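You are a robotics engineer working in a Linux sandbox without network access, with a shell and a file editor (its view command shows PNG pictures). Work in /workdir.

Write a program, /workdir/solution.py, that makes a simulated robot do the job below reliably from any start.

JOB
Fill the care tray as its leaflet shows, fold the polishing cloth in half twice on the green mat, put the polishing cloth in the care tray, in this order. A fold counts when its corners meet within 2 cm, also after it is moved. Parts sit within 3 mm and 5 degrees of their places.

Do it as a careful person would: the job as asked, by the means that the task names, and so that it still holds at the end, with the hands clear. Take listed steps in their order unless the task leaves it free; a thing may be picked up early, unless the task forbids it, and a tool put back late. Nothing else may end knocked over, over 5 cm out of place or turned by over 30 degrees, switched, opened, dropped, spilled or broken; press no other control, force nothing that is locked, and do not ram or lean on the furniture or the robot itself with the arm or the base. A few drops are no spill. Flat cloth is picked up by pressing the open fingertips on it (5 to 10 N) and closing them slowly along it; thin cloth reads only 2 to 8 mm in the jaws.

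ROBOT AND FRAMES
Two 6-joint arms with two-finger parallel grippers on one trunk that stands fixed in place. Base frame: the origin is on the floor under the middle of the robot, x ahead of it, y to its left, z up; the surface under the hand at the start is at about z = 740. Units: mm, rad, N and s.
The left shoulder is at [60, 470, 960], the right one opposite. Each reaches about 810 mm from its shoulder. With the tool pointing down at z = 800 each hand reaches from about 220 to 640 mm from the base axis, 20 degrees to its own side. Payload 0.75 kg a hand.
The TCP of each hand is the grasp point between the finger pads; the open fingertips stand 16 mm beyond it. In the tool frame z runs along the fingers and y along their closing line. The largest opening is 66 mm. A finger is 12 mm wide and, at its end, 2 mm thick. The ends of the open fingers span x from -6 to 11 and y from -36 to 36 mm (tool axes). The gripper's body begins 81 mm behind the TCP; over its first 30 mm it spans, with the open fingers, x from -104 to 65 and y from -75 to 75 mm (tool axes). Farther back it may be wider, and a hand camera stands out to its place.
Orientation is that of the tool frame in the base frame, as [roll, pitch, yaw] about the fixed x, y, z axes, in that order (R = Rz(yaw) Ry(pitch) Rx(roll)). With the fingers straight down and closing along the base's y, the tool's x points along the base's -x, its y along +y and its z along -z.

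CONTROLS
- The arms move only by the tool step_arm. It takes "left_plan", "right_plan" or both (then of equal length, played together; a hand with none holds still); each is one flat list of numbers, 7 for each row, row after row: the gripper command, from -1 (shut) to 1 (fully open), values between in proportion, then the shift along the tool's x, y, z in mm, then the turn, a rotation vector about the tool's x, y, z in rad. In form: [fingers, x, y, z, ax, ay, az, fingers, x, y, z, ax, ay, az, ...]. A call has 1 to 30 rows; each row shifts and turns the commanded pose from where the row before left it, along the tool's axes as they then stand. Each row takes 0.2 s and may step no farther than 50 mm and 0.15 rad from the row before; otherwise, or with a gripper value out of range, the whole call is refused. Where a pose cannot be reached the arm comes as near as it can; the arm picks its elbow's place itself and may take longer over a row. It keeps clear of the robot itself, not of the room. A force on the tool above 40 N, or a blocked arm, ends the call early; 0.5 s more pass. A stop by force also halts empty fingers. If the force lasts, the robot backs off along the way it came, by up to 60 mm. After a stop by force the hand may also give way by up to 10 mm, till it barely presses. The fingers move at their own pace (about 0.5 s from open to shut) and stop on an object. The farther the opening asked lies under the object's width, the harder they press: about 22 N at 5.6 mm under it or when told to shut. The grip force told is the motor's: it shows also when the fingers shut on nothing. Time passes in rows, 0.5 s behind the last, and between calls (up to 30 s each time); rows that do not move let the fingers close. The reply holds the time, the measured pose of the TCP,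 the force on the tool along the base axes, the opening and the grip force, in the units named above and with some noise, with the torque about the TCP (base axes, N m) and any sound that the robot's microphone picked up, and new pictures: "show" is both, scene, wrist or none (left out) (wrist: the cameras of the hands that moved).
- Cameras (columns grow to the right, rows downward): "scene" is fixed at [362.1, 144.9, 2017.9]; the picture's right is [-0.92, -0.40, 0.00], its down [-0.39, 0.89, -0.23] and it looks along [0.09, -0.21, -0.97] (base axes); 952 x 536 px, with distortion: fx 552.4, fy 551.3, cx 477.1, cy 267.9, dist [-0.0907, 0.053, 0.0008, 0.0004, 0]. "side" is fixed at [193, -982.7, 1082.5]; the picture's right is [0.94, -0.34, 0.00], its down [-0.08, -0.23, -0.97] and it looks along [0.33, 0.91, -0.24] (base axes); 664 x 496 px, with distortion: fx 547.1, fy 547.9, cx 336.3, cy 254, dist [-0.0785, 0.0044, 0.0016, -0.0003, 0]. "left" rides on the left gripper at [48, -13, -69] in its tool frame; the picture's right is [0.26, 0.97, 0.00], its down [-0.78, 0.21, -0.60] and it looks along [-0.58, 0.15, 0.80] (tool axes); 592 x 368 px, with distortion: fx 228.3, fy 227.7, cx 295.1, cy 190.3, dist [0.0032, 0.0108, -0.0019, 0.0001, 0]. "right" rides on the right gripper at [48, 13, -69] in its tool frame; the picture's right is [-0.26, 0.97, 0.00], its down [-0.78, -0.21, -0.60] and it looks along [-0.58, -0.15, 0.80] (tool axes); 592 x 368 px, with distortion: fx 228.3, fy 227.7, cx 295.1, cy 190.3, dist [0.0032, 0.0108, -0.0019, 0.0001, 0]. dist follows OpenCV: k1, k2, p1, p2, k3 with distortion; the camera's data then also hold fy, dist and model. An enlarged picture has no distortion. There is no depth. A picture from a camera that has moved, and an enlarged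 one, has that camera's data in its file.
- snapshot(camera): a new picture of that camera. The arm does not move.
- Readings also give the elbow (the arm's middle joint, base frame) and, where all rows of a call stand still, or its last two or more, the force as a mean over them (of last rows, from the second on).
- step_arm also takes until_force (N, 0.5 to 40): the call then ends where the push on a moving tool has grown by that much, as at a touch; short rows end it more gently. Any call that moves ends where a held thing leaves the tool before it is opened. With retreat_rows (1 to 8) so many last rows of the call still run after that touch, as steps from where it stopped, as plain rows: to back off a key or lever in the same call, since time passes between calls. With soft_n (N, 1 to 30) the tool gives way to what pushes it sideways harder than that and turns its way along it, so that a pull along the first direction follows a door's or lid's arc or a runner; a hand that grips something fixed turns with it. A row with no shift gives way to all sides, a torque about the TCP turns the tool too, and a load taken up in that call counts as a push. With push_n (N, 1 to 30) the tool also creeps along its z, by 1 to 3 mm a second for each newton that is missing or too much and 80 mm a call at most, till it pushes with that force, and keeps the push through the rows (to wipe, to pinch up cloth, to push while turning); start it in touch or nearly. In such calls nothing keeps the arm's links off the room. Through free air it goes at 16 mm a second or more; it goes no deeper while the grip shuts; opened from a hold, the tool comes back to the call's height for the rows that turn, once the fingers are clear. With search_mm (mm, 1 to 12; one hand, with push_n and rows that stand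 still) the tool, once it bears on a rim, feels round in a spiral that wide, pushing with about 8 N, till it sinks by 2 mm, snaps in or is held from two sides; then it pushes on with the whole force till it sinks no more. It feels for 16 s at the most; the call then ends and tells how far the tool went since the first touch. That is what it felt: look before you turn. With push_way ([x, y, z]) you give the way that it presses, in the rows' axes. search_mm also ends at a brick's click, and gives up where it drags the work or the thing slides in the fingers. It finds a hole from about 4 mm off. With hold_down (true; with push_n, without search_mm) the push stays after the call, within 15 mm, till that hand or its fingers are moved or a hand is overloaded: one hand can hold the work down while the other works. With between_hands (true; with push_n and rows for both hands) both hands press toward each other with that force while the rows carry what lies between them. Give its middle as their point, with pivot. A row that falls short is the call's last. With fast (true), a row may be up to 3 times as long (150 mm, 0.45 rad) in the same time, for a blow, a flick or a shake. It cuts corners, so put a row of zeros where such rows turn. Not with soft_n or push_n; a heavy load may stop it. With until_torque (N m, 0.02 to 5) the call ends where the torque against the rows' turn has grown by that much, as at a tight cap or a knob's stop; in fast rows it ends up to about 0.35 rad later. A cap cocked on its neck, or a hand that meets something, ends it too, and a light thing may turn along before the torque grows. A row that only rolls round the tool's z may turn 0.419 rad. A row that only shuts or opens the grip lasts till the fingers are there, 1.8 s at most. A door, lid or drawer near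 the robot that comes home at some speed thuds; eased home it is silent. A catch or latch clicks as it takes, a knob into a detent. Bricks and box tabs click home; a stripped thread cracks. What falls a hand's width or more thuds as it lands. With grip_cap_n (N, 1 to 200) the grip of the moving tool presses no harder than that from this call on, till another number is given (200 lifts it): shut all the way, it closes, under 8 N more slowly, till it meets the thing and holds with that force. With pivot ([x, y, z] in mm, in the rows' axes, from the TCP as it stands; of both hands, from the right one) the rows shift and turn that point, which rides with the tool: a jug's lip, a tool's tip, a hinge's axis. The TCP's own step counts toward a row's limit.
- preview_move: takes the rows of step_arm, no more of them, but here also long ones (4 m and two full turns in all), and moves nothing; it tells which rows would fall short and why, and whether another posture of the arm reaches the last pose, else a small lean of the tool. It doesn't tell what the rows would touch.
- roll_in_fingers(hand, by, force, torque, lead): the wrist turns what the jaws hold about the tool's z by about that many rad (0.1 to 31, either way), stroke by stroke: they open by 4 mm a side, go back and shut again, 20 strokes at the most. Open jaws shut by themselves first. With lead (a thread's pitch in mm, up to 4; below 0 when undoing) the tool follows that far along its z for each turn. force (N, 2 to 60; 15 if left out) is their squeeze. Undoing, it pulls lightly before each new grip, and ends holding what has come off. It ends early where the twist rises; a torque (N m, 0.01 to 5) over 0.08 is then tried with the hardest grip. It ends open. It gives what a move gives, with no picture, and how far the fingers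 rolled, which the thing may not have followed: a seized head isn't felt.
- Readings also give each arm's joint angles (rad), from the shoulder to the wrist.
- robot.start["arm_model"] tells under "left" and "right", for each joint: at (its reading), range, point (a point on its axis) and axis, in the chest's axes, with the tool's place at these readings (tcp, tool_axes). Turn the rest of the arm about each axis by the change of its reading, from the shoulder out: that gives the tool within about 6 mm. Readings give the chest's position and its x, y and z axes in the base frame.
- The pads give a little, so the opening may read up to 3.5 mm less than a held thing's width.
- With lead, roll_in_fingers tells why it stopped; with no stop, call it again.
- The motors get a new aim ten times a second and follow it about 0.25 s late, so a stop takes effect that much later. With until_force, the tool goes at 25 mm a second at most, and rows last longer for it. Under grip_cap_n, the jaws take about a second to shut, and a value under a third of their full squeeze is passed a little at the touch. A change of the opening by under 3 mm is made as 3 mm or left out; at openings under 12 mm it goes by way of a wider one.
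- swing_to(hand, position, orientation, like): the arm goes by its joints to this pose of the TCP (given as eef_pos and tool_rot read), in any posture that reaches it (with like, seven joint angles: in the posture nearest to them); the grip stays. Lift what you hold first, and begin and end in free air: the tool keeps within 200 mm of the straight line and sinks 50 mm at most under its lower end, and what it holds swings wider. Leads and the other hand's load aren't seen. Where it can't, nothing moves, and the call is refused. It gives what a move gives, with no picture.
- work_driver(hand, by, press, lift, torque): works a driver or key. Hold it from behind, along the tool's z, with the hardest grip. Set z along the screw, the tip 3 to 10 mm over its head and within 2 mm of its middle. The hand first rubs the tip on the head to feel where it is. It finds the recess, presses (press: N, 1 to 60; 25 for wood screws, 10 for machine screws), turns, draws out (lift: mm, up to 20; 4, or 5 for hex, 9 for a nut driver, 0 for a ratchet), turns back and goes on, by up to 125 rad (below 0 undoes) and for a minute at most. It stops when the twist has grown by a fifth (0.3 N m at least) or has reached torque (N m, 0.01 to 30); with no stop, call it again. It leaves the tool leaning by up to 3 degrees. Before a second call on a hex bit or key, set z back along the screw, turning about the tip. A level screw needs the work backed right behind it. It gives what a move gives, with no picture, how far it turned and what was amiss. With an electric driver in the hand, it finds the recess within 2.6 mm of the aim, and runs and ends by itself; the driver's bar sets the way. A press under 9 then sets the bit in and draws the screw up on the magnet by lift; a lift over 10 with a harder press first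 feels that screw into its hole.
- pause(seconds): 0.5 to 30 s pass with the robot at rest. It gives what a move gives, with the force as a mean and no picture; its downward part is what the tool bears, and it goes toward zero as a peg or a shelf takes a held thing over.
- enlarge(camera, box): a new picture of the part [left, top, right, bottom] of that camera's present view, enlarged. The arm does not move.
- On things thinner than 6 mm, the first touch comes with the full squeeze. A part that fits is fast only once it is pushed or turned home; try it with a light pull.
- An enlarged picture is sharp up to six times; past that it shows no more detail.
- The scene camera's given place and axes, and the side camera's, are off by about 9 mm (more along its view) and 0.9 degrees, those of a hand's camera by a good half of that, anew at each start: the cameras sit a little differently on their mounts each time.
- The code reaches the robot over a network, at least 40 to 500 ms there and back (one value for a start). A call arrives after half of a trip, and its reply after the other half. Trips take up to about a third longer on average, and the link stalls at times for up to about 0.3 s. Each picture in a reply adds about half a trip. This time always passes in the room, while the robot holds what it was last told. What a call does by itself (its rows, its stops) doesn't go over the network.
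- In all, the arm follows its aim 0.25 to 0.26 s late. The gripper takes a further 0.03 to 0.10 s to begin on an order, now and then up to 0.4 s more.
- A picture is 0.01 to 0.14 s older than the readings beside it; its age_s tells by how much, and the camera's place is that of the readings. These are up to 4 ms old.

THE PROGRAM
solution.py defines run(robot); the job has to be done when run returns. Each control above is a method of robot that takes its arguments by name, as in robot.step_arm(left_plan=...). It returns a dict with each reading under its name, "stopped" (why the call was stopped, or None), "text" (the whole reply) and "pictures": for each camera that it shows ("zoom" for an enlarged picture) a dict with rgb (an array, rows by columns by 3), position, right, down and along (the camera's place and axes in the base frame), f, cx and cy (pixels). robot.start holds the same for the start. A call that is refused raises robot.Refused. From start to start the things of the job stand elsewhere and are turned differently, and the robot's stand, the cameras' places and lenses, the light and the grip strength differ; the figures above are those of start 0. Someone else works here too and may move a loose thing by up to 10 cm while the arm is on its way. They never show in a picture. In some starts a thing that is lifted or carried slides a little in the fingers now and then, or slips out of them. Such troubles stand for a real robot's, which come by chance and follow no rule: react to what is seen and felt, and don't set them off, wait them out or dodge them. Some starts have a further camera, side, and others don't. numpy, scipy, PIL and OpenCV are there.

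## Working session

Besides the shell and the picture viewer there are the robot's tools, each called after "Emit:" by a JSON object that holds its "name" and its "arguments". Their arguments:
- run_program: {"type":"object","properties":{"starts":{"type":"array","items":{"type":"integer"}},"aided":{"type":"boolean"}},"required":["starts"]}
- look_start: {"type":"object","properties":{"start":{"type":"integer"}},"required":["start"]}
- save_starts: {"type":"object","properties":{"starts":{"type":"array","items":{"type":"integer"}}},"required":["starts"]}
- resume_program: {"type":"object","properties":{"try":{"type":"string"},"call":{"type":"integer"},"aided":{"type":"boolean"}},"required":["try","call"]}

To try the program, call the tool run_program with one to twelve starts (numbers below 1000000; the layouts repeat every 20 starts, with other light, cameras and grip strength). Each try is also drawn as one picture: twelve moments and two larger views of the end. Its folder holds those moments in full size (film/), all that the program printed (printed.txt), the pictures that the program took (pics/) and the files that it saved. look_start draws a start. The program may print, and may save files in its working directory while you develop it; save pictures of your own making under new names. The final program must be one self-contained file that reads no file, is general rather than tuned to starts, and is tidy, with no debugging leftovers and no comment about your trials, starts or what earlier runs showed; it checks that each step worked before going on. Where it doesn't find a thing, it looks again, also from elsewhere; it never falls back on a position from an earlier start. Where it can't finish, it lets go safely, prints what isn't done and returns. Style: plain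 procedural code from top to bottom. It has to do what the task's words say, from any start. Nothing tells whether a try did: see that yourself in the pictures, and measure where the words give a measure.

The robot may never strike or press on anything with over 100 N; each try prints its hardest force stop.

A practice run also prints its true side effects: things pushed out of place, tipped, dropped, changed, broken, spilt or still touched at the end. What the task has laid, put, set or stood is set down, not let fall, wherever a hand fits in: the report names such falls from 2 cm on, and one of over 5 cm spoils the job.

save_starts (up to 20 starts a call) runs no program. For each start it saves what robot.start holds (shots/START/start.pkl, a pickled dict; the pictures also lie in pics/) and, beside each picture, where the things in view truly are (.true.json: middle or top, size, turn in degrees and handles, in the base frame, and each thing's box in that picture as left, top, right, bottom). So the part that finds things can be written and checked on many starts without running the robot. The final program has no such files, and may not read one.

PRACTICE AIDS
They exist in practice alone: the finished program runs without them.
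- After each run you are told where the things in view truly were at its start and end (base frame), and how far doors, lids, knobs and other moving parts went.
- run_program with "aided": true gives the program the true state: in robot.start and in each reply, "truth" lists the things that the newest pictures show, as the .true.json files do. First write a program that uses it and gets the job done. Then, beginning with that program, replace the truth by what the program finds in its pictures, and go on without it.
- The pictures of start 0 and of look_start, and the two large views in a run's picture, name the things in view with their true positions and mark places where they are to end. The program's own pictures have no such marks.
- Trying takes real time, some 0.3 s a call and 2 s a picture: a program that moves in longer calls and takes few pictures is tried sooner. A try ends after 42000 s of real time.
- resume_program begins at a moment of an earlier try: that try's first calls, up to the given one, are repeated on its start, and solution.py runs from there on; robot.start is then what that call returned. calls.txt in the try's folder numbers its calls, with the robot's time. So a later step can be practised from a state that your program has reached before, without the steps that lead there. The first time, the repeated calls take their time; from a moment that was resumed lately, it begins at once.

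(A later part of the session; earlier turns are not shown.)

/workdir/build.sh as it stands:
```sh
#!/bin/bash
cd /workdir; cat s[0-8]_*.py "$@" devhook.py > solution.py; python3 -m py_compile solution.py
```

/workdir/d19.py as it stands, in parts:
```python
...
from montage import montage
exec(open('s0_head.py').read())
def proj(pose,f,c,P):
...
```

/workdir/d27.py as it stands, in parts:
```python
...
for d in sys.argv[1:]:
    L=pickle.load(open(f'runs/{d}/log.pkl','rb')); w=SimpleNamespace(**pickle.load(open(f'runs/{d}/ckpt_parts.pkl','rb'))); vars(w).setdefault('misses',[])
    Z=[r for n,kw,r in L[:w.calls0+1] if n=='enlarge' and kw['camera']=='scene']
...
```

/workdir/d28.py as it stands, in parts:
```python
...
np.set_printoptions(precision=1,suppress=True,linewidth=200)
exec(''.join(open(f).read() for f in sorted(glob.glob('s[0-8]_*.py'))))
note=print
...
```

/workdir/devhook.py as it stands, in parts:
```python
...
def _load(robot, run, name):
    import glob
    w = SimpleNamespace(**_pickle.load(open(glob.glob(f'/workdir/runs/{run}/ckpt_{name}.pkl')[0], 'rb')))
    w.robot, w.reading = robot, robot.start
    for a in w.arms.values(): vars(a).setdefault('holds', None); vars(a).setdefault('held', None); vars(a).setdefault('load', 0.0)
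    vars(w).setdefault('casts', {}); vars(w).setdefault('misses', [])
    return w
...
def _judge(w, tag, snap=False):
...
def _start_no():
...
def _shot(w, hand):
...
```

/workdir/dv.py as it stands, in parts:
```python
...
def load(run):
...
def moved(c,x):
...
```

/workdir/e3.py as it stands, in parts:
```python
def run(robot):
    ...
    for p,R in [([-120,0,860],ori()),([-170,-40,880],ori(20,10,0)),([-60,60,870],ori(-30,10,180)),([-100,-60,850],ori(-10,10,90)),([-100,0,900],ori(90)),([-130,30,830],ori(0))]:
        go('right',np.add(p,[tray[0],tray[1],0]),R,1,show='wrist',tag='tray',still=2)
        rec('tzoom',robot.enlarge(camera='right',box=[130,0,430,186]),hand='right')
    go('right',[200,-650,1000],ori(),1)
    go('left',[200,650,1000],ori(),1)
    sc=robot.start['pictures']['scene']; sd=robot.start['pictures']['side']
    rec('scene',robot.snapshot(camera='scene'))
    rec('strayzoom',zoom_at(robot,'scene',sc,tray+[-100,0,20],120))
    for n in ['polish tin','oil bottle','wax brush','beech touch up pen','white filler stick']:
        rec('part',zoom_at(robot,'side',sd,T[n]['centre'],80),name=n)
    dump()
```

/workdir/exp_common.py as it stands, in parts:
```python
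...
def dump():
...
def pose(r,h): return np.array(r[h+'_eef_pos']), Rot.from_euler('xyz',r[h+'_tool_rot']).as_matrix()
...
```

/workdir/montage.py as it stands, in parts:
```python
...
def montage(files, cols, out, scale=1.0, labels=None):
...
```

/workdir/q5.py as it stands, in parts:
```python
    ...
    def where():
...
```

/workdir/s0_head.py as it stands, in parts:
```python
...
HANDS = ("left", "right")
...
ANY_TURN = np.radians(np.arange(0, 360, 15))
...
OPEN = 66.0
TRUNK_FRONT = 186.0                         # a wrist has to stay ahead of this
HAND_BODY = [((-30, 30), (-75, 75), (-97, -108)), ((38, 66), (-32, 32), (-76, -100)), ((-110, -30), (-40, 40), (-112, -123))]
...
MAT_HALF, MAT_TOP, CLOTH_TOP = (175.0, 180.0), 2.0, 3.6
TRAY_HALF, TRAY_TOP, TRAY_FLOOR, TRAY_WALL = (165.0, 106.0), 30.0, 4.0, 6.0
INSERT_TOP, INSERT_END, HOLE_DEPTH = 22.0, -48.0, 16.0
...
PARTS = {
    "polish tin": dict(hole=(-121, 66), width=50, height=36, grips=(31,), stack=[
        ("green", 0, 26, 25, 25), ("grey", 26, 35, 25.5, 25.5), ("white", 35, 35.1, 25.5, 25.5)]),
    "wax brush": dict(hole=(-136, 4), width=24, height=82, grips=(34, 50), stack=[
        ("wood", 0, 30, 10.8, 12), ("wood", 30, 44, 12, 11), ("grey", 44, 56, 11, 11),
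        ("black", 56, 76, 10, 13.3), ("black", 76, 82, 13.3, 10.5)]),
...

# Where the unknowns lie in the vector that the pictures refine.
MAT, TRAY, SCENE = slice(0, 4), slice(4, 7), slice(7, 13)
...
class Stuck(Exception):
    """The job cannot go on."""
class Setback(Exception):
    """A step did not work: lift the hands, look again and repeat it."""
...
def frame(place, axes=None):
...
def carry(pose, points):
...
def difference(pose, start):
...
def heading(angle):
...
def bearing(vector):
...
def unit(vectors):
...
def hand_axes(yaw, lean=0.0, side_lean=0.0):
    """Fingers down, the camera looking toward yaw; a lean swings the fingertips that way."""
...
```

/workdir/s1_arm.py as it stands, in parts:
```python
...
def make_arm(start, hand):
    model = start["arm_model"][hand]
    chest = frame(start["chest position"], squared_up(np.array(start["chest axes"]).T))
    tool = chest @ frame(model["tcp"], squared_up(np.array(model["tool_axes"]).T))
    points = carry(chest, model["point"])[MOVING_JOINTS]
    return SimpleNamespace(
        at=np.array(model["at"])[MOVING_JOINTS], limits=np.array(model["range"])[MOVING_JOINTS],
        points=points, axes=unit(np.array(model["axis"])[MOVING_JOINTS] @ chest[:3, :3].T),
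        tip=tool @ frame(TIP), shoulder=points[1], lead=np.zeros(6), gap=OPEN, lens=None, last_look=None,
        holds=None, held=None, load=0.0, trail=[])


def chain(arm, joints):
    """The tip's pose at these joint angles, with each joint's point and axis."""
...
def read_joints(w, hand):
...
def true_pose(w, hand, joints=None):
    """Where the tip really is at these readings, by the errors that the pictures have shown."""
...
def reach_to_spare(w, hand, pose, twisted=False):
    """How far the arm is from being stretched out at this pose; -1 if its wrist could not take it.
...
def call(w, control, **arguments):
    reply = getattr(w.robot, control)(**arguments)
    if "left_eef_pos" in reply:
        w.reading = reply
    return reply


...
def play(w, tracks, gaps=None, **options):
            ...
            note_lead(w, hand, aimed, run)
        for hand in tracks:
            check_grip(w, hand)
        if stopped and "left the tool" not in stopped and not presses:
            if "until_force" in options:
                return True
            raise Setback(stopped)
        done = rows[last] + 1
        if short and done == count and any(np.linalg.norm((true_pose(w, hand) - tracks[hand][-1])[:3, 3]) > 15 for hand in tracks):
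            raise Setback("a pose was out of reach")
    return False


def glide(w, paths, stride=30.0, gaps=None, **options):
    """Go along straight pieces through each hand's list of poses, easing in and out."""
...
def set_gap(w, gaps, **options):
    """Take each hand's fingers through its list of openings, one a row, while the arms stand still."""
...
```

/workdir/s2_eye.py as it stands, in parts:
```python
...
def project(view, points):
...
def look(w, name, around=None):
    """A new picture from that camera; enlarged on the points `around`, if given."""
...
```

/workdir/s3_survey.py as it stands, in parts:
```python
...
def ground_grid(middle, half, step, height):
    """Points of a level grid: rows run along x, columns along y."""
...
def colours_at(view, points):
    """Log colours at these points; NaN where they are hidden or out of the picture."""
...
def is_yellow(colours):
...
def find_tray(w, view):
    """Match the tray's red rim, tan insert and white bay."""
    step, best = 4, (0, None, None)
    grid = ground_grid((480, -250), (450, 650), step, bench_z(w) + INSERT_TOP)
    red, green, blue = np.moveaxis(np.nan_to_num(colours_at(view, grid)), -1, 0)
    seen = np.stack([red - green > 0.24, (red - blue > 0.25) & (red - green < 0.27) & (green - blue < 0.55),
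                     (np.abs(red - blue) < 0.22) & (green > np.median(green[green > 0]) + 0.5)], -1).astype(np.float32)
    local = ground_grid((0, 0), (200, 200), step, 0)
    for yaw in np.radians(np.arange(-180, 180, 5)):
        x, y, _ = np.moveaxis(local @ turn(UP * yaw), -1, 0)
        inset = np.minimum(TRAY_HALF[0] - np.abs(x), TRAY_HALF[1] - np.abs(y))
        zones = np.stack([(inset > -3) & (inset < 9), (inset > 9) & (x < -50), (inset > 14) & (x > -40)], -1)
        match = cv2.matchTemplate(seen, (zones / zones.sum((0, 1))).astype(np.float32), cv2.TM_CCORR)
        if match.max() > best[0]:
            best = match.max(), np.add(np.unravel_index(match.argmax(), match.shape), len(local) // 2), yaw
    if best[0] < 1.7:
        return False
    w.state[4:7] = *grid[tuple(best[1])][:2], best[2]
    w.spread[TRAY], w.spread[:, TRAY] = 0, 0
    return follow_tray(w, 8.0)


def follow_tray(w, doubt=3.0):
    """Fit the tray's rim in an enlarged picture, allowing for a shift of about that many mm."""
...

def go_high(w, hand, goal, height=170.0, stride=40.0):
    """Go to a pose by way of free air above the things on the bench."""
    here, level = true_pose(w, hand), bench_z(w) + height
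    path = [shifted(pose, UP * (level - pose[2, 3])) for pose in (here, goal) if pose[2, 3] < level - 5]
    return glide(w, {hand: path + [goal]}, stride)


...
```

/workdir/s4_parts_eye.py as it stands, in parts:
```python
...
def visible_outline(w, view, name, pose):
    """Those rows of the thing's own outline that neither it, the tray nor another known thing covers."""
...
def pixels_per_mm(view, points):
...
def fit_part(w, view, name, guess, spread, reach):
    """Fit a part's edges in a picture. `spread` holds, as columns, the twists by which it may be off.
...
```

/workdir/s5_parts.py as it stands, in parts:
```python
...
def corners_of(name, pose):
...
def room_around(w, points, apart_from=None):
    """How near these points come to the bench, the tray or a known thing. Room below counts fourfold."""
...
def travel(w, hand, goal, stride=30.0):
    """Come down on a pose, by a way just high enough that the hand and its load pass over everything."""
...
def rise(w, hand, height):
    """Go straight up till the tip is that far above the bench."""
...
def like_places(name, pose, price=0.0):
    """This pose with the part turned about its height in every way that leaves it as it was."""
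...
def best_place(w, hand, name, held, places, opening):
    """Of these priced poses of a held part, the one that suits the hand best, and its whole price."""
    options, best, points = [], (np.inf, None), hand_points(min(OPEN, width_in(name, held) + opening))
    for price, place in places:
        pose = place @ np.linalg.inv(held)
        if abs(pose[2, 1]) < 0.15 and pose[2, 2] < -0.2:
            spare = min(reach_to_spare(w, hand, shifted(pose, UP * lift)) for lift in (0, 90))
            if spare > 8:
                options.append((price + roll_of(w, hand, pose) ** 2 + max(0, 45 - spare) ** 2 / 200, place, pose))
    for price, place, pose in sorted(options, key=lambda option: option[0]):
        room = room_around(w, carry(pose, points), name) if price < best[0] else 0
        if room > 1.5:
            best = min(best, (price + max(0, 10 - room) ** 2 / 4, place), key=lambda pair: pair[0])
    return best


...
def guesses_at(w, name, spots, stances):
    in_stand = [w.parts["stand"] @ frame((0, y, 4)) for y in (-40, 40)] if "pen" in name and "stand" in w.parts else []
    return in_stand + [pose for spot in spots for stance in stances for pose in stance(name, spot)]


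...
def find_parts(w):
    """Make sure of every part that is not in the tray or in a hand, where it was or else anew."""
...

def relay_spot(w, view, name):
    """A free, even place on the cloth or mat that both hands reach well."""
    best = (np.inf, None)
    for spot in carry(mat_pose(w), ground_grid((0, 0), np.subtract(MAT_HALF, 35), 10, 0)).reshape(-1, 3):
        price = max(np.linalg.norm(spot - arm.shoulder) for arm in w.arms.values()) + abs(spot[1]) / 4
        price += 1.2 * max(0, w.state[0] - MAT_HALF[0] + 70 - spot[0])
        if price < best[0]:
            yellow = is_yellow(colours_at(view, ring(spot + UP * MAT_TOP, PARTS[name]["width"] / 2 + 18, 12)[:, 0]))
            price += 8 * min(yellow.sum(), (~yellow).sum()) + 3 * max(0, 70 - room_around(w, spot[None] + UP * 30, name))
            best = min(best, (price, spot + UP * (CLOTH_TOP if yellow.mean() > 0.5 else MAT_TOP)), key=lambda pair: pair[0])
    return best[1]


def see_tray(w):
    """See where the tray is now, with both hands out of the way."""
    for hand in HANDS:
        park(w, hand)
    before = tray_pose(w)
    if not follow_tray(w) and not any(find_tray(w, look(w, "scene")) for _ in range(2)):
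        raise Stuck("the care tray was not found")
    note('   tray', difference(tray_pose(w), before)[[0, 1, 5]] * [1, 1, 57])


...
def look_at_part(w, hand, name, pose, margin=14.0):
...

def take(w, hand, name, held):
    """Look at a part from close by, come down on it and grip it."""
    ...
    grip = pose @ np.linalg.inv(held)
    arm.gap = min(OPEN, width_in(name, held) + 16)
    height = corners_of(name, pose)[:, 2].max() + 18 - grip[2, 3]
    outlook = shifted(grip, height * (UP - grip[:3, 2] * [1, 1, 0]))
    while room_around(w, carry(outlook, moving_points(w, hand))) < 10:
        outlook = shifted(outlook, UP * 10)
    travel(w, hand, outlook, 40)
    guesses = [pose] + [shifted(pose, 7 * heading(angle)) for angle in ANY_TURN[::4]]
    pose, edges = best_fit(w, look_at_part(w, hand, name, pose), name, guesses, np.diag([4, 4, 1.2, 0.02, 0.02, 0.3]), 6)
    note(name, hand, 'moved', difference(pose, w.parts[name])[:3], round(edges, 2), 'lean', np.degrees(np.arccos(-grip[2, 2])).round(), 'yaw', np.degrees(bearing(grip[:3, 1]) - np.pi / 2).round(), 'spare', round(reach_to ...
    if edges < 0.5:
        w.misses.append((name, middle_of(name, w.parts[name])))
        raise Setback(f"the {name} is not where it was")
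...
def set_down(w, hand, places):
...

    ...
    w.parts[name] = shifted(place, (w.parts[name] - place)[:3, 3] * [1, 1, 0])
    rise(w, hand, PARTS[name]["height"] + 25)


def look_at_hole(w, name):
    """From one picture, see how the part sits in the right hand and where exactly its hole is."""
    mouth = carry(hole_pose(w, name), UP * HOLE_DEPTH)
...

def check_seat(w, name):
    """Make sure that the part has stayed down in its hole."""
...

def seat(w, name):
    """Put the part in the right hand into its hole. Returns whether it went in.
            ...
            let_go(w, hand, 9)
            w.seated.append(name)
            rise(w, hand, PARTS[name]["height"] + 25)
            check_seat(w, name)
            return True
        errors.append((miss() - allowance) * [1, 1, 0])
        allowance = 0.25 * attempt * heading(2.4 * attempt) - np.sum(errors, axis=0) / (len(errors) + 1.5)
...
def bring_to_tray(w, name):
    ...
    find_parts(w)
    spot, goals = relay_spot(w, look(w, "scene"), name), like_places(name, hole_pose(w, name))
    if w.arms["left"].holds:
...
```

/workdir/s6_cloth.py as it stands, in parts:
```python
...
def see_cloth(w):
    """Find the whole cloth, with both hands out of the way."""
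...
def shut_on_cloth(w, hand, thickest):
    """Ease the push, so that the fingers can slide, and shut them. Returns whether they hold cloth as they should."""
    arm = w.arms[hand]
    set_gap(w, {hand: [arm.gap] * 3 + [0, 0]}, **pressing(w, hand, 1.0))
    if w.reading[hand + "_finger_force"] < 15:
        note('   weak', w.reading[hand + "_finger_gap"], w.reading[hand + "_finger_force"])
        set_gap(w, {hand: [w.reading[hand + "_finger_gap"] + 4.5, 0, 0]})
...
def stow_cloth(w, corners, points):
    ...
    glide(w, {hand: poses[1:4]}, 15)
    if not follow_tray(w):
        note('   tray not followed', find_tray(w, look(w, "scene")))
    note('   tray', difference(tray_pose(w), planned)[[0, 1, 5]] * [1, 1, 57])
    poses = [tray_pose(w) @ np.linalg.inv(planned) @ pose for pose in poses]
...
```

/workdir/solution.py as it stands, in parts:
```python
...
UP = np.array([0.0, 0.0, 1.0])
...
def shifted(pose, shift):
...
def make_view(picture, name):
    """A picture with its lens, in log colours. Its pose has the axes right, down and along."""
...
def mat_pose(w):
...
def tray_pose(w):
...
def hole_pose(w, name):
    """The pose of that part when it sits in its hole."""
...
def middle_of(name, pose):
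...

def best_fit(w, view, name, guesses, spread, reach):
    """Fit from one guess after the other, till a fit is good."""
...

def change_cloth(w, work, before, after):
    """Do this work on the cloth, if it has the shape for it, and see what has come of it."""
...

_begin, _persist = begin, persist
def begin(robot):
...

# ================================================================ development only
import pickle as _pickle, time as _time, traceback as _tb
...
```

```bash
cd /workdir && for s in 164 168; do grep -A14 -m1 "^beech pen" runs/082_start$s/notes.txt | grep -v "seen" | cut -c1-200; echo; done; grep -A8 -m1 "^white pen" runs/082_start168/notes.txt | cut -c1-200; grep -h "hunt\|short\|^beech" runs/082_start164/notes.txt | cut -c1-260 | head -8
```

```text
beech pen left moved [-2.47  1.45  0.85] 0.85 lean 12.0 yaw -23.0 spare 149 room 22.5
   miss [ 0.68  1.19 -0.4 ]
   shut l: p[492.  224.6 783.9] F[-1.6  0.2  3.1] gap 14.7 18.9
   hold [-5.95 -0.49  0.64] tilt [ 0.47 -6.14 -0.1 ] 0.87
   down False [ 0.58 -2.84 -0.01] [-0.41 -0.34  0.  ] l: p[363.8   1.3 782.9] F[-1.2  2.3  4. ] gap 14.8 18.9
beech pen right moved [ 4.09  6.03 -0.01] 0.07 lean 12.0 yaw 60.0 spare 88 room 123.2
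SETBACK the beech pen is not where it was 155
   tray [-0.02 -0.   -0.02]
   hunt beech pen [364.45   0.06 742.49] 0.94 [ -1.    -0.01   0.   371.33   3.14 746.88]
   !! short 163 out of reach, approached as far as the arm can: row 16 (row 16: the arm would meet the robot's body; short by 12.0 mm and 0.052 rad)
right_e

beech pen left moved [0.45 0.89 0.72] 0.76 lean 12.0 yaw -15.0 spare 181 room 23.1
   miss [2.31 0.74 1.24]
   shut l: p[502.7 322.4 783.8] F[ 0.9 -0.2  1.7] gap 14.6 30.5
   hold [-2.32 -0.07 -0.39] tilt [ 0.21 -2.23 -0.04] 0.87
   down True [-2.92  1.82  0.22] [ 0.27  0.5  -0.  ] l: p[370.3   3.3 782.4] F[ 2.2 -2.1  3.9] gap 14.6 30.9
beech pen right moved [3.08 7.27 0.58] 0.06 lean 12.0 yaw 60.0 spare 82 room 64.3
SETBACK the beech pen is not where it was 155
   tray [ 0.02 -0.01 -0.  ]
   hunt beech pen [370.52   2.77 743.63] 0.78 [  0.97  -0.25   0.   378.74   0.96 751.62]
beech pen right moved [ 0.78  0.58 -1.16] 0.86 lean 0.0 yaw -194.0 spare 19 room 36.4
   miss [ 3.74 -3.55 -1.35]

white pen left moved [1.24 0.93 0.  ] 0.88 lean 12.0 yaw -4.0 spare 200 room 23.1
   miss [ 1.35 -0.84 -0.24]
   shut l: p[501.8 401.8 785.1] F[-0.8 -0.5  4.8] gap 14.6 30.9
   hold [-1.7   0.25 -0.79] tilt [-0.09 -1.96  0.02] 0.88
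   down True [0.68 2.57 0.23] [ 0.44  0.17 -0.  ] l: p[373.6   4.  784.1] F[ 2.3 -1.1  2.1] gap 14.6 30.4
white pen right moved [ 8.34 -3.31 -0.07] 0.07 lean 12.0 yaw 60.0 spare 80 room 64.3
SETBACK the white pen is not where it was 226
   tray [-0.02  0.04  0.01]
   seen white pen 0.12 [ 9.39 -6.63 -0.  ]
beech pen left moved [-2.47  1.45  0.85] 0.85 lean 12.0 yaw -23.0 spare 149 room 22.5
beech pen right moved [ 4.09  6.03 -0.01] 0.07 lean 12.0 yaw 60.0 spare 88 room 123.2
   hunt beech pen [364.45   0.06 742.49] 0.94 [ -1.    -0.01   0.   371.33   3.14 746.88]
   !! short 163 out of reach, approached as far as the arm can: row 16 (row 16: the arm would meet the robot's body; short by 12.0 mm and 0.052 rad)
   !! short 164 out of reach, approached as far as the arm can: row 1 (row 1: the arm would meet the robot's body; short by 30.0 mm and 0.035 rad)
   !! short 172 out of reach, approached as far as the arm can: row 16 (row 16: the arm would meet the robot's body; short by 15.0 mm and 0.07 rad)
   !! short 173 out of reach, approached as far as the arm can: row 1 (row 1: the arm would meet the robot's body; short by 27.0 mm and 0.052 rad)
   !! short 181 out of reach, approached as far as the arm can: row 16 (row 16: the arm would meet the robot's body; short by 16.0 mm and 0.07 rad)
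```

```bash
cd /workdir && cat > dd2.py <<'EOF'
import pickle,glob,sys,numpy as np,cv2
from montage import montage
np.set_printoptions(precision=2,suppress=True,linewidth=200)
exec(''.join(open(f).read() for f in sorted(glob.glob('s[0-8]_*.py'))))
note=print; _state=lambda *a:''
def unpack(r):
    r=dict(r); r['pictures']={c:dict(p,rgb=cv2.imdecode(p['png'],1)[:,:,::-1]) for c,p in r['pictures'].items()}; return r
def world(d,ck):
    L=pickle.load(open(f'runs/{d}/log.pkl','rb')); w=SimpleNamespace(**pickle.load(open(f'runs/{d}/ckpt_{ck}.pkl','rb'))); w.reading=[r for n,kw,r in L[:w.calls0+1] if 'left_eef_pos' in r][-1]; return L,w
def at(w,L,k):
    "make the next look() return call k"
    w.reading=[r for n,kw,r in L[:k] if 'left_eef_pos' in r][-1]; w.robot=SimpleNamespace(enlarge=lambda **kw:unpack(L[k][2]),snapshot=lambda **kw:unpack(L[k][2]),log=[])
def truth(r): return {t['name'].replace('touch up ','').replace('filler ','')+('_top' if 'top' in t else ''):t for t in r.get('truth',[])}
def draw(w,view,name,pose,im=None,col=(0,0,255)):
    im=view.rgb[:,:,::-1].copy() if im is None else im
    for p in project(view,carry(pose,visible_outline(w,view,name,pose)[:,0])): cv2.circle(im,tuple(int(v) for v in p),1,col,-1)
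    return im
EOF
cat > d29.py <<'EOF'
from dd2 import *
L,w=world('082_start160','step1')
print([(i,n,kw.get('camera')) for i,(n,kw,r) in enumerate(L[:56]) if i>48])
at(w,L,50); find_parts(w)
k=[i for i,(n,kw,r) in enumerate(L) if i>48 and n=='enlarge' and kw['camera']=='left'][0]
at(w,L,k); name='polish tin'; pose=w.parts[name]; view=look_at_part(w,'left',name,pose)
fit,e=fit_part(w,view,name,pose,np.diag([4,4,1.2,0.02,0.02,0.3]),6); print(e,(fit-pose)[:3,3],pose[:3,3],w.state[:4], pixels_per_mm(view,pose[:3,3]))
montage([view.rgb[:,:,::-1].copy(),draw(w,view,name,fit)],2,'v/b.png')
EOF
python3 d29.py | tail -2
```

```text
   seen white stick 0.75 
0.47794117647058826 [ 0.94 -0.96 -0.35] [408.24  74.37 738.52] [ 519.08 -119.09  738.52   -0.01] 3.6499302264548374
```

View /workdir/v/b.png

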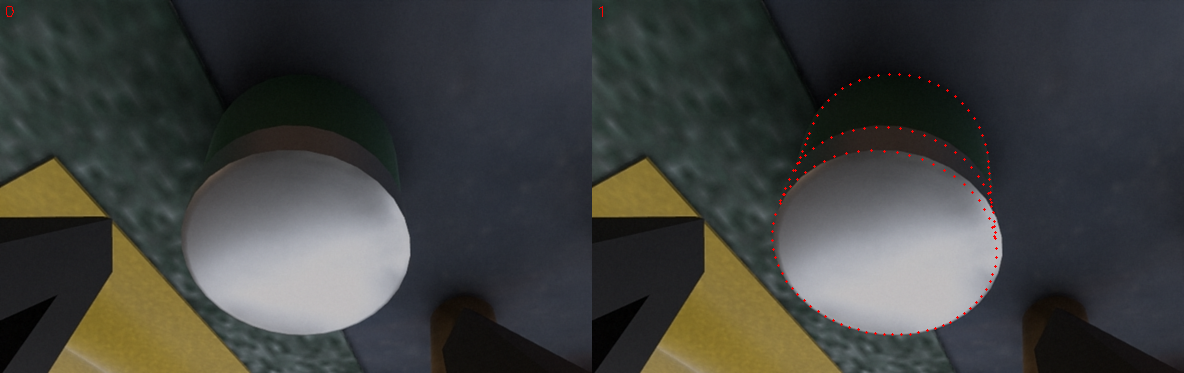

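```bash
cd /workdir && cat > d30.py <<'EOF'
# replay a run's own solution.py against its log and dump every best_fit problem
import pickle,sys,os,copy,numpy as np,cv2
from types import SimpleNamespace
d=sys.argv[1]; src=open(f'runs/{d}/solution.py').read(); src=src[:src.index('# ================================================================ development only')]
G={}; exec(src[:src.index('_begin, _persist')],G)
L=pickle.load(open(f'runs/{d}/log.pkl','rb'))
def unpack(r):
    r=dict(r); r['pictures']={c:dict(p,rgb=cv2.imdecode(p['png'],1)[:,:,::-1]) for c,p in r['pictures'].items()}; return r
class Done(Exception): pass
class R:
    Refused=type('Refused',(Exception,),{}); start=unpack(L[0][2]); log=[0]
    def __getattr__(s,n):
        def f(**kw):
            k=len(s.log)
            if k>=len(L) or L[k][0]!=n: raise Done(k)
            s.log.append(0); return unpack(L[k][2])
        return f
for n in ('note','_state','_close','_hang','_judge'): G[n]=lambda *a:''
out=[]; bf=G['best_fit']
def hook(w,view,name,guesses,spread,reach):
    r=bf(w,view,name,guesses,spread,reach); v=copy.copy(view); v.log=v.tint=None; v.likeness={}; v.rgb=cv2.imencode('.png',view.rgb)[1]
    out.append(dict(who=sys._getframe(1).f_code.co_name,call=len(R.log)-1,w=SimpleNamespace(state=w.state.copy(),parts=dict(w.parts),casts=w.casts),view=v,name=name,guesses=guesses,spread=spread,reach=reach,result=r)); return r
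G['best_fit']=hook
def stop(*a): raise Done('cloth')
G['change_cloth']=stop
try: G['run'](R())
except Done as e: print(d,'ended',e,len(L))
pickle.dump(out,open(f'v/fits_{d}.pkl','wb'))
EOF
ls runs | grep ^082 | xargs -P2 -n1 python3 d30.py 2>&1 | grep ended | tr '\n' ';'
cat > d31.py <<'EOF'
from dd2 import *
def load(who):
    for f in sorted(glob.glob('v/fits_*.pkl')):
        for p in pickle.load(open(f,'rb')):
            if p['who']==who:
                v=p['view']; rgb=cv2.imdecode(v.rgb,1); n=make_view(dict(rgb=rgb,right=[1,0,0],down=[0,1,0],along=[0,0,1],position=[0,0,0],f=1,cx=0,cy=0),v.name); v.rgb,v.log,v.tint=rgb,n.log,n.tint; p['run']=f[-7:-4]; yield p
if __name__=='__main__':
    rows=[]
    for p in load('take'):
        pose=p['guesses'][0]; g=[pose,shifted(pose,UP*3)]+p['guesses'][1:]
        r=best_fit(p['w'],p['view'],p['name'],g,np.diag([4,4,2.0,0.035,0.035,0.3]),6)
        rows.append((p['result'][1],r[1],np.linalg.norm((middle_of(p['name'],r[0])-middle_of(p['name'],p['result'][0]))),np.degrees(np.arccos(np.clip(r[0][:3,2]@pose[:3,2],-1,1)))))
        if min(rows[-1][:2])<0.58: print(p['run'],p['call'],p['name'],p['view'].name,np.array(rows[-1]))
    rows=np.array(rows); print(len(rows)); print(np.percentile(rows,[10,50,90,97],axis=0))
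EOF
python3 d31.py
```

```text
082_start161 ended cloth 437;082_start163 ended cloth 329;082_start167 ended cloth 330;082_start168 ended cloth 414;082_start170 ended cloth 331;082_start171 ended cloth 345;082_start173 ended cloth 323;082_start175 ended cloth 338;082_start179 ended cloth 325;160 53 polish tin left [0.29 0.78 4.15 2.95]
160 60 polish tin left [0.25 0.75 3.43 2.86]
160 92 polish tin left [0.09 0.1  1.02 5.07]
164 154 beech pen right [0.07 0.07 0.44 0.11]
168 154 beech pen right [0.06 0.07 1.24 1.43]
168 225 white pen right [ 0.07  0.07 12.17  1.37]
172 81 polish tin right [0.38 0.39 0.49 2.16]
172 88 polish tin right [0.31 0.43 2.25 0.97]
172 96 polish tin right [0.29 0.41 2.67 3.14]
172 103 polish tin right [0.35 0.38 0.29 3.67]
151
[[0.7  0.74 0.08 0.29]
 [0.86 0.86 0.37 0.82]
 [0.95 0.94 2.52 2.16]
 [0.97 0.96 4.67 3.21]]
```

```bash
cd /workdir
cat > d32.py <<'EOF'
from dd2 import *
L,w=world('082_start164','step4')
for k in (163,164):
    r=L[k][2]; w.reading=r; hand=[h for h in HANDS if h+'_plan' in L[k][1]][0]; p=true_pose(w,hand); arm=w.arms[hand]
    pose,pts,ax=chain(arm,read_joints(w,hand)); print(hand,p[:3,3],'z',p[:3,2],'x',p[:3,0],'elbow',pts[2],'wrist',pts[4],reach_to_spare(w,hand,p), read_joints(w,hand))
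for s in ('161','163','164','167','168','170','171','173','175','179'):
    import re
    t=open(f'runs/082_start{s}/notes.txt').read(); L=pickle.load(open(f'runs/082_start{s}/log.pkl','rb')); C=np.array(truth(L[0][2])['polishing cloth']['own_corners']); m=truth(L[0][2])['green mat_top']['top']
    ex=unit((C[2]-C[1])); ey=np.cross(UP,ex); out=[]
    for m_ in re.finditer(r'(\w+) pen right moved.*',t):
        d=[x for x in re.finditer(r'down .*p\[ *([-\d.]+) +([-\d.]+)',t[:m_.start()])][-1]; q=np.array([float(d[1]),float(d[2]),743])-C[1]; out.append((round(q@ex),round(q@ey),float(m_[0].split('] ')[1].split()[0])))
    print(s,out, 'near margin',round((C[0][0]+C[1][0])/2-m[0]+175))
EOF
python3 d32.py
```

```text
left [311.96  12.35 799.58] z [ 0.55  0.04 -0.84] x [0.83 0.04 0.55] elbow [ 122.22  238.11 1149.65] wrist [186.11  -0.08 978.76] 120.75098590253754 [ 1.31  0.71  1.47 -0.73  0.93 -1.4 ]
left [307.95  14.41 863.02] z [ 0.54  0.04 -0.84] x [0.84 0.05 0.55] elbow [ 114.77  261.12 1176.74] wrist [ 182.84    1.45 1042.76] 116.1059184381453 [ 1.31  0.59  1.45 -0.67  1.04 -1.5 ]
161 [(47, 174, 0.93), (45, 174, 0.95)] near margin 44
163 [(38, 93, 0.92), (36, 92, 0.9)] near margin 40
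164 [(37, 160, 0.07)] near margin 40
167 [(48, 100, 0.95), (46, 99, 0.93)] near margin 38
168 [(29, 63, 0.06), (29, 63, 0.86), (41, 52, 0.98), (33, 63, 0.07), (33, 63, 0.86), (31, 53, 0.97)] near margin 43
170 [(39, 81, 0.93), (40, 78, 0.91)] near margin 44
171 [(56, 175, 0.95), (53, 175, 0.92)] near margin 31
173 [(51, 179, 0.93), (50, 178, 0.89)] near margin 40
175 [(47, 72, 0.91), (48, 73, 0.9)] near margin 30
179 [(49, 169, 0.95), (48, 168, 0.93)] near margin 40
```

```bash
cd /workdir && python3 - <<'EOF'
s=open('d30.py').read()
s=s.replace("G={}; exec(src[:src.index('_begin, _persist')],G)","src=src.replace('    if good < 12 or good','    if \"rim\" in kinds: RIM.append(round(good/visible*100))\\n    if good < 12 or good'); G={'RIM':[]}; exec(src[:src.index('_begin, _persist')],G)")
s=s.replace("G['change_cloth']=stop\n","def hang(w): w.robot.enlarge()\nG['_hang']=hang\n").replace("G['best_fit']=hook\n","")
s=s.replace("pickle.dump(out,open(f'v/fits_{d}.pkl','wb'))","print('RIM',d,G['RIM'])")
open('d33.py','w').write(s)
EOF
ls runs | grep ^082 | xargs -P2 -n1 python3 d33.py 2>&1 | grep RIM; grep -h "tray" runs/082_start1{61,63,67,68,70,71,73,75,79}/notes.txt | awk '{gsub(/[\[\]]/," "); if ($2*$2+$3*$3>1.5 || $2=="not") print}' | tr '\n' ';'
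```

```text
RIM 082_start161 [75, 76, 76, 77, 78, 77, 80, 78, 78, 77, 63]
RIM 082_start160 [79, 84, 92, 94, 96]
RIM 082_start163 [74, 73, 73, 75, 77, 71, 77, 78, 77, 62]
RIM 082_start164 [78, 83, 88, 82, 86, 86, 86, 83, 84, 85, 84, 84]
RIM 082_start167 [99, 100, 94, 91, 91, 90, 91, 92, 91, 60]
RIM 082_start168 [95, 94, 94, 95, 97, 94, 96, 95, 96, 94, 96, 94, 93, 72]
RIM 082_start170 [91, 84, 82, 79, 82, 82, 79, 83, 83, 85]
RIM 082_start171 [86, 89, 89, 91, 92, 91, 89, 91, 86, 84, 62]
RIM 082_start172 [88, 94, 76, 94, 95, 94, 97]
RIM 082_start173 [92, 92, 96, 93, 93, 91, 93, 88, 83, 62]
RIM 082_start175 [80, 82, 87, 90, 95, 97, 95, 90, 89, 57]
RIM 082_start179 [93, 97, 96, 94, 91, 93, 92, 89, 87, 62]
   tray   1.24  0.06 -0.05 ;   tray  -1.31 -0.04  0.25 ;   tray  1.44 0.6  0.06 ;
```

```bash
cd /workdir && python3 - <<'EOF'
import pickle,cv2
from montage import montage
ims=[]
for k in (-4,-1):
  for s in (170,179,175,171):
    L=pickle.load(open(f'runs/082_start{s}/log.pkl','rb'))
    Z=[r for n,kw,r in L if n=='enlarge' and kw['camera']=='scene']
    im=cv2.imdecode(list(Z[k if k==-1 else -5]['pictures'].values())[0]['png'],1); im=im[:,200:760].copy(); im=cv2.resize(im,None,fx=.62,fy=.62,interpolation=cv2.INTER_AREA); cv2.putText(im,f's{s}',(30,16),0,.55,(255,255,255),2); ims.append(im)
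montage(ims,4,'v/a.png')
EOF
for s in 170 179 175; do sed -n '/^carry/,$p' runs/082_start$s/notes.txt | grep -E "carry|felt|jog|swept|hull" | cut -c1-130; done
```

```text
carry: lean 0.0 overhang -2.0
   felt [-8.2 42.9] [3.1 3.9] 6.7
   jog 2.9 [ 2.1 40.2] [1.  6.6] 9.6
   swept [26.8 40. ] [1.3 6.7] 12.9
   hull in bay [[-75.0, 66.0], [-67.0, -77.0], [58.0, -71.0], [67.0, 71.0]]
carry: lean 0.0 overhang -2.2
   felt [-9.6 42. ] [3.5 3.8] 7.1
   jog 2.9 [ 1.5 40. ] [0.8 6.8] 11.0
   swept [22.4 35.3] [1.3 6.1] 1.7
   hull in bay [[-84.0, 66.0], [-66.0, -70.0], [73.0, -59.0], [59.0, 77.0]]
carry: lean 6.0 overhang -1.5
   felt [-10.3  41.7] [3.  3.8] 7.1
   jog 2.7 [-0.9 37.6] [1.1 6.5] 8.4
   swept [24.2 36.5] [5.8 9.3] 1.4
   hull in bay [[-67.0, -67.0], [62.0, -76.0], [70.0, 71.0], [-72.0, 72.0]]
```

View /workdir/v/a.png

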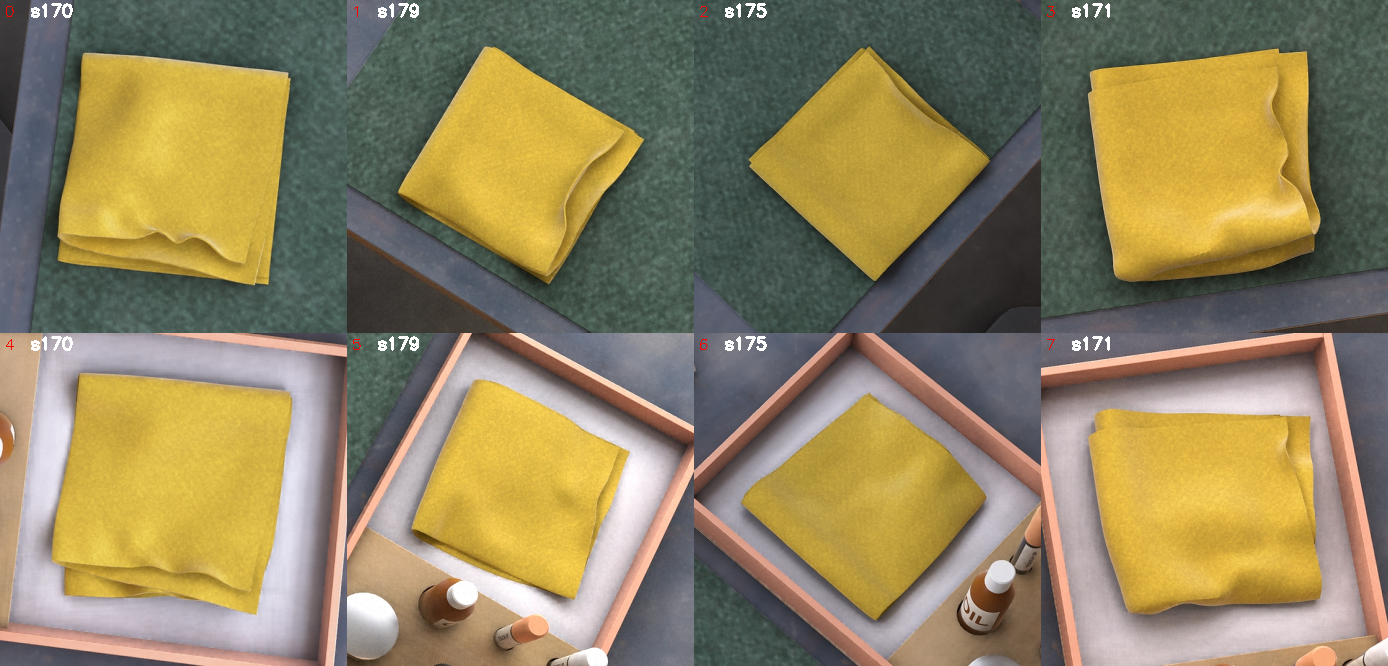

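```bash
cd /workdir
python3 - <<'EOF'
def sub(f, old, new):
    s=open(f).read(); assert s.count(old)==1, (f, old, s.count(old)); open(f,'w').write(s.replace(old,new))
f='s5_parts.py'
s=open(f).read()
a=s.index('def relay_spot'); b=s.index('def see_tray')
s=s[:a]+'''def relay_spot(w, name):
    """A free, even place that both hands reach well. A pen may topple on the cloth, so it needs the bare mat."""
    grid, radius = carry(mat_pose(w), ground_grid((0, 0), MAT_HALF, 2, MAT_TOP)), PARTS[name]["width"] / 2
    cloth = is_yellow(colours_at(look(w, "scene", grid[::20, ::20].reshape(-1, 3)), grid))
    cloth = ndimage.binary_fill_holes(ndimage.binary_opening(cloth, iterations=2))
    bare, covered = (2 * ndimage.distance_transform_edt(np.pad(mask, 1))[1:-1, 1:-1] for mask in (~cloth, cloth))
    prices = np.max([np.linalg.norm(grid - arm.shoulder, axis=2) for arm in w.arms.values()], axis=0) + np.abs(grid[..., 1]) / 4
    prices += 1.2 * np.maximum(0, w.state[0] - MAT_HALF[0] + 70 - grid[..., 0])
    prices += np.where(cloth, 250 * ("pen" in name) + 8 * np.maximum(0, radius + 18 - covered), 12 * np.maximum(0, radius + 12 - bare))
    best = (np.inf, None)
    for index in np.argsort(prices, axis=None):
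        index = np.unravel_index(index, prices.shape)
        if prices[index] > best[0]:
            break
        price = prices[index] + 3 * max(0, 70 - room_around(w, grid[index][None] + UP * 30, name))
        best = min(best, (price, grid[index] + UP * (CLOTH_TOP - MAT_TOP) * cloth[index]), key=lambda pair: pair[0])
    return best[1]


'''+s[b:]
s=s.replace('relay_spot(w, look(w, "scene"), name)','relay_spot(w, name)')
open(f,'w').write(s)
sub('s7_run.py','relay_spot(w, look(w, "scene"), name)','relay_spot(w, name)')
sub(f,'''    before = tray_pose(w)
    if not follow_tray(w) and not any(find_tray(w, look(w, "scene")) for _ in range(2)):
        raise Stuck("the care tray was not found")
''','''    before = tray_pose(w)
    if not track_tray(w) and not track_tray(w):
        raise Stuck("the care tray was not found")
''')
sub('s3_survey.py','''    w.state[4:7] = *grid[tuple(best[1])][:2], best[2]
    w.spread[TRAY], w.spread[:, TRAY] = 0, 0
    return follow_tray(w, 8.0)
''','''    before = w.state.copy(), w.spread.copy()
    w.state[4:7] = *grid[tuple(best[1])][:2], best[2]
    w.spread[TRAY], w.spread[:, TRAY] = 0, 0
    if follow_tray(w, 8.0):
        return True
    w.state, w.spread = before
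    return False
''')
sub('s3_survey.py','''def go_high(''','''def track_tray(w):
    """Make sure of the tray where it was, or else find it anew."""
    before = w.state[4:6].copy()
    followed = follow_tray(w)
    return followed and np.linalg.norm(w.state[4:6] - before) < 2.5 or find_tray(w, look(w, "scene")) or followed


def go_high(''')
sub('s6_cloth.py','''    if not follow_tray(w):
        note('   tray not followed', find_tray(w, look(w, "scene")))
''','''    track_tray(w)
''')
# take: second, looser fit; outlook helper
sub(f,'''def take(w, hand, name, held):''','''def outlook_for(name, pose, grip):
    """The pose above a grip from which the hand's camera has the part in view."""
    return shifted(grip, (corners_of(name, pose)[:, 2].max() + 18 - grip[2, 3]) * (UP - grip[:3, 2] * [1, 1, 0]))


def take(w, hand, name, held):''')
sub(f,'''    height = corners_of(name, pose)[:, 2].max() + 18 - grip[2, 3]
    outlook = shifted(grip, height * (UP - grip[:3, 2] * [1, 1, 0]))
''','''    outlook = outlook_for(name, pose, grip)
''')
sub(f,'''    guesses = [pose] + [shifted(pose, 7 * heading(angle)) for angle in ANY_TURN[::4]]
    pose, edges = best_fit(w, look_at_part(w, hand, name, pose), name, guesses, np.diag([4, 4, 1.2, 0.02, 0.02, 0.3]), 6)
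''','''    view, guesses = look_at_part(w, hand, name, pose), [pose] + [shifted(pose, 7 * heading(angle)) for angle in ANY_TURN[::4]]
    pose, edges = best_fit(w, view, name, guesses, np.diag([4, 4, 1.2, 0.02, 0.02, 0.3]), 6)
    if edges < 0.55:
        pose, edges = best_fit(w, view, name, [shifted(guesses[0], UP * 3)] + guesses, np.diag([4, 4, 2.2, 0.04, 0.04, 0.3]), 6)
''')
sub(f,'''    if edges < 0.5:
        w.misses''','''    if edges < (0.35 if any(missed == name for missed, _ in w.misses) else 0.5):
        w.misses''')
sub(f,'''            spare = min(reach_to_spare(w, hand, shifted(pose, UP * lift)) for lift in (0, 90))
''','''            spare = min(reach_to_spare(w, hand, near) for near in (pose, shifted(pose, UP * 90), outlook_for(name, place, pose)))
''')
# barred poses
sub('s1_arm.py','load=0.0, trail=[])','load=0.0, trail=[], barred=[])')
sub('s1_arm.py','''    arm = w.arms[hand]
    upper, fore, tool''','''    arm = w.arms[hand]
    if any(np.linalg.norm(difference(pose, barred) * [1, 1, 0, 250, 250, 250]) < 60 for barred in arm.barred):
        return -1
    upper, fore, tool''')
sub('s1_arm.py','''        if short and done == count and any(np.linalg.norm((true_pose(w, hand) - tracks[hand][-1])[:3, 3]) > 15 for hand in tracks):
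            raise Setback("a pose was out of reach")
''','''        for hand in tracks if short and done == count else ():
            if np.linalg.norm((true_pose(w, hand) - tracks[hand][-1])[:3, 3]) > 15:
                w.arms[hand].barred.append(tracks[hand][-1])
                raise Setback(f"a pose was out of the {hand} hand's reach")
''')
sub('s0_head.py','TRUNK_FRONT = 186.0','TRUNK_FRONT = 190.0')
s=open(f).read()
a=s.index('def check_seat'); b=s.index('def seat(')
s=s[:a]+'''def is_seated(w, name):
    """Look whether the part under the right hand sits down in its hole, and note where it is."""
    place = hole_pose(w, name)
    guesses = [shifted(place, UP * height) for height in (0, 8, HOLE_DEPTH)]
    view = look_at_part(w, "right", name, place)
    pose, edges = best_fit(w, view, name, guesses, np.diag([1.0, 1.0, 3.0, 0.03, 0.03, 0.05]), 4)
    note('   SEAT', name, difference(pose, place)[:3], np.degrees(np.arccos(pose[2, 2])).round(1), round(edges, 2))
    if edges < 0.45 or pose[2, 3] > place[2, 3] + HOLE_DEPTH / 2:
        w.parts[name] = pose if edges > 0.45 else w.parts[name]
        return False
    w.seated.append(name)
    w.parts[name] = place
    return True


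'''+s[b:]
open(f,'w').write(s)
sub(f,'''            w.seated.append(name)
            rise(w, hand, PARTS[name]["height"] + 25)
            check_seat(w, name)
            return True
''','''            rise(w, hand, PARTS[name]["height"] + 25)
            if not is_seated(w, name):
                raise Setback(f"the {name} does not sit in its hole")
            return True
''')
sub(f,'''    spot, goals = relay_spot(w, name), like_places(name, hole_pose(w, name))
''','''    spot, goals = relay_spot(w, name), like_places(name, hole_pose(w, name))
    if name in w.parts and w.parts[name][2, 2] > 0.9 and np.linalg.norm((w.parts[name] - hole_pose(w, name))[:2, 3]) < 16:
        above = carry(hole_pose(w, name), UP * (PARTS[name]["height"] + 35))
        travel(w, "right", frame(above, hand_axes(bearing(above - w.arms["right"].shoulder), 0.2)))
        if is_seated(w, name):
            return
''')
sub(f,'''    return in_stand + [pose for spot''','''    in_hole = [hole_pose(w, name)] if name in PARTS and name in w.parts else []
    return in_stand + in_hole + [pose for spot''')
open('mkck.py','w').write('''# mkck.py RUN_START call : replay a run offline up to that call and save the world as ckpt_at.pkl
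import pickle,sys,numpy as np,cv2
d=sys.argv[1]; src=open(f'runs/{d}/solution.py').read(); G={}; exec(src[:src.index('_begin, _persist')],G)
L=pickle.load(open(f'runs/{d}/log.pkl','rb'))
K=int(sys.argv[2]) if sys.argv[2].isdigit() else max(i for i,(n,kw,r) in enumerate(L) if n=='step_arm' and len(kw.get('right_plan',[]))==28 and abs(kw['right_plan'][-7]-(64/66-1))<1e-6)-2
def unpack(r):
    r=dict(r); r['pictures']={c:dict(p,rgb=cv2.imdecode(p['png'],1)[:,:,::-1]) for c,p in r['pictures'].items()}; return r
class Done(BaseException): pass
W=[]
class R:
    Refused=type('Refused',(Exception,),{}); start=unpack(L[0][2]); log=[0]
    def __getattr__(s,n):
        def f(**kw):
            k=len(s.log)
            if k>K:
                w=dict(vars(W[0])); w.pop('robot'); w.pop('reading'); w['calls0']=K; w['true_mat']=next(t['top'] for t in L[0][2]['truth'] if t['name']=='green mat'); w['step_no']=0
                pickle.dump(w,open(f'runs/{d}/ckpt_at.pkl','wb')); print(d,'saved at',K); sys.stdout.flush(); import os; os._exit(0)
            assert L[k][0]==n,(k,n,L[k][0]); s.log.append(0); return unpack(L[k][2])
        return f
for n in ('note','_state','_close','_judge'): G[n]=lambda *a:''
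G['_hang']=lambda w:w.robot.enlarge()
b=G['begin']; G['begin']=lambda r:(W.append(b(r)),W[0])[1]
G['run'](R())
''')
s=open('devhook.py').read()
s=s.replace("vars(a).setdefault('load', 0.0)","vars(a).setdefault('load', 0.0); vars(a).setdefault('barred', []); vars(a).setdefault('trail', [])"); open('devhook.py','w').write(s)
EOF
for s in 170 179 175; do echo 082_start$s; done | xargs -P2 -I{} python3 mkck.py {} release 2>&1 | tail -5; ls runs/082_start1{70,79,75}/pics/000_side.png
```

```text
082_start179 saved at 318
082_start170 saved at 324
082_start175 saved at 331
runs/082_start170/pics/000_side.png
runs/082_start175/pics/000_side.png
runs/082_start179/pics/000_side.png
```

```bash
cd /workdir && cat > q16.py <<'EOF'
VARIANTS = {
 0: ([(26, 76, 20), (-12, 50, 22), (-42, 32, 22), (-40, 11, 22)], 32),
 1: ([(26, 80, 20), (-12, 56, 22), (-46, 38, 22)], 32),
 2: ([(26, 80, 20), (-12, 58, 22), (-48, 44, 8), (-44, 18, -14)], 32),
 3: ([(26, 80, 20), (-12, 58, 15), (-48, 36, -5)], 32),
}
def run(robot):
    n = _start_no(); v = int(dict(x.split(':') for x in open('/workdir/variant.txt').read().split())[str(n)])
    w = _load(robot, f'082_start{n}', 'at'); hand = 'right'; steps, opening = VARIANTS[v]; note('variant', v)
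    w.sidepic = call(w, 'snapshot', camera='side')['pictures']['side']
    here = np.linalg.inv(tray_pose(w)) @ true_pose(w, hand); lean = np.radians(6 * round(np.degrees(np.arcsin(here[0, 2])) / 6))
    poses = [tray_pose(w) @ frame((here[0, 3], y, TRAY_FLOOR + z), hand_axes(0, lean, np.radians(tilt))) for y, z, tilt in steps]
    glide(w, {hand: poses}, 10); _shot(w, hand); _judge(w, '  held', True)
    set_gap(w, {hand: np.linspace(opening / 2.7, opening, 4)}); _shot(w, hand)
    glide(w, {hand: [true_pose(w, hand) @ frame(UP * -60)]}, 12); _shot(w, hand)
    see_cloth(w); _judge(w, 'BAY')
EOF
echo "170:0 179:1 175:1" > variant.txt; ./build.sh q16.py
```

```text
(no output)
```

Emit:
{"name": "resume_program", "arguments": {"try": "082_start170", "call": 324, "aided": true}}

```text
start 170: the program ran to its end; ended at 645 s after 11 calls; force stops 0; side effects: none; picture: runs/083_start170/film.png
truly, at the start (base frame, mm): polish tin middle [328.0, 381.0, 758.0], turned -175.0 degrees; oil bottle middle [584.0, 407.0, 784.0], turned 144.0 degrees; wax brush middle [694.0, 265.0, 781.0], turned 14.0 degrees; beech touch up pen middle [500.0, 270.0, 792.0], turned -90.0 degrees; white touch up pen middle [500.0, 350.0, 792.0], turned -90.0 degrees; beech filler stick middle [383.0, 291.0, 770.0], turned -90.0 degrees; white filler stick middle [324.0, 458.0, 770.0], turned 32.0 degrees; polishing cloth middle [482.0, 60.0, 744.0], its own corners [[338.0, 197.0, 743.0], [339.0, -81.0, 743.0], [625.0, -67.0, 743.0], [626.0, 189.0, 743.0]], 95% lying open; green mat top [470.0, 35.0, 742.0], turned -90.0 degrees; care tray top [526.0, -270.0, 744.0], turned -90.0 degrees; care tray middle [470.0, -270.0, 755.0], turned -90.0 degrees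; small drawer box middle [570.0, 630.0, 762.0], turned -90.0 degrees
truly, at the end (base frame, mm): polish tin middle [347.0, -203.0, 764.0], turned 83.0 degrees; oil bottle middle [396.0, -249.0, 790.0], turned 56.0 degrees; wax brush middle [331.0, -267.0, 787.0], turned -87.0 degrees; beech touch up pen middle [399.0, -305.0, 794.0], turned -122.0 degrees; white touch up pen middle [399.0, -350.0, 794.0], turned -162.0 degrees; beech filler stick middle [344.0, -307.0, 776.0], turned -89.0 degrees; white filler stick middle [345.0, -350.0, 776.0], turned -90.0 degrees; polishing cloth middle [525.0, -273.0, 752.0], its own corners [[578.0, -330.0, 754.0], [582.0, -345.0, 745.0], [587.0, -345.0, 746.0], [583.0, -344.0, 754.0]], 24% lying open; green mat top [470.0, 35.0, 742.0], turned -90.0 degrees; care tray top [526.0, -270.0, 744.0], turned -90.0 degrees; riser side middle [365.0, -580.0, 780.0], turned 90.0 degrees; riser divider middle [435.0, -580.0, 780.0], turned 90.0 degrees; riser side middle [505.0, -580.0, 780.0], turned 90.0 degrees; small drawer box middle [570.0, 630.0, 762.0], turned -90.0 degrees; care tray middle [470.0, -270.0, 755.0], turned -90.0 degrees
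cpu 0.4
```

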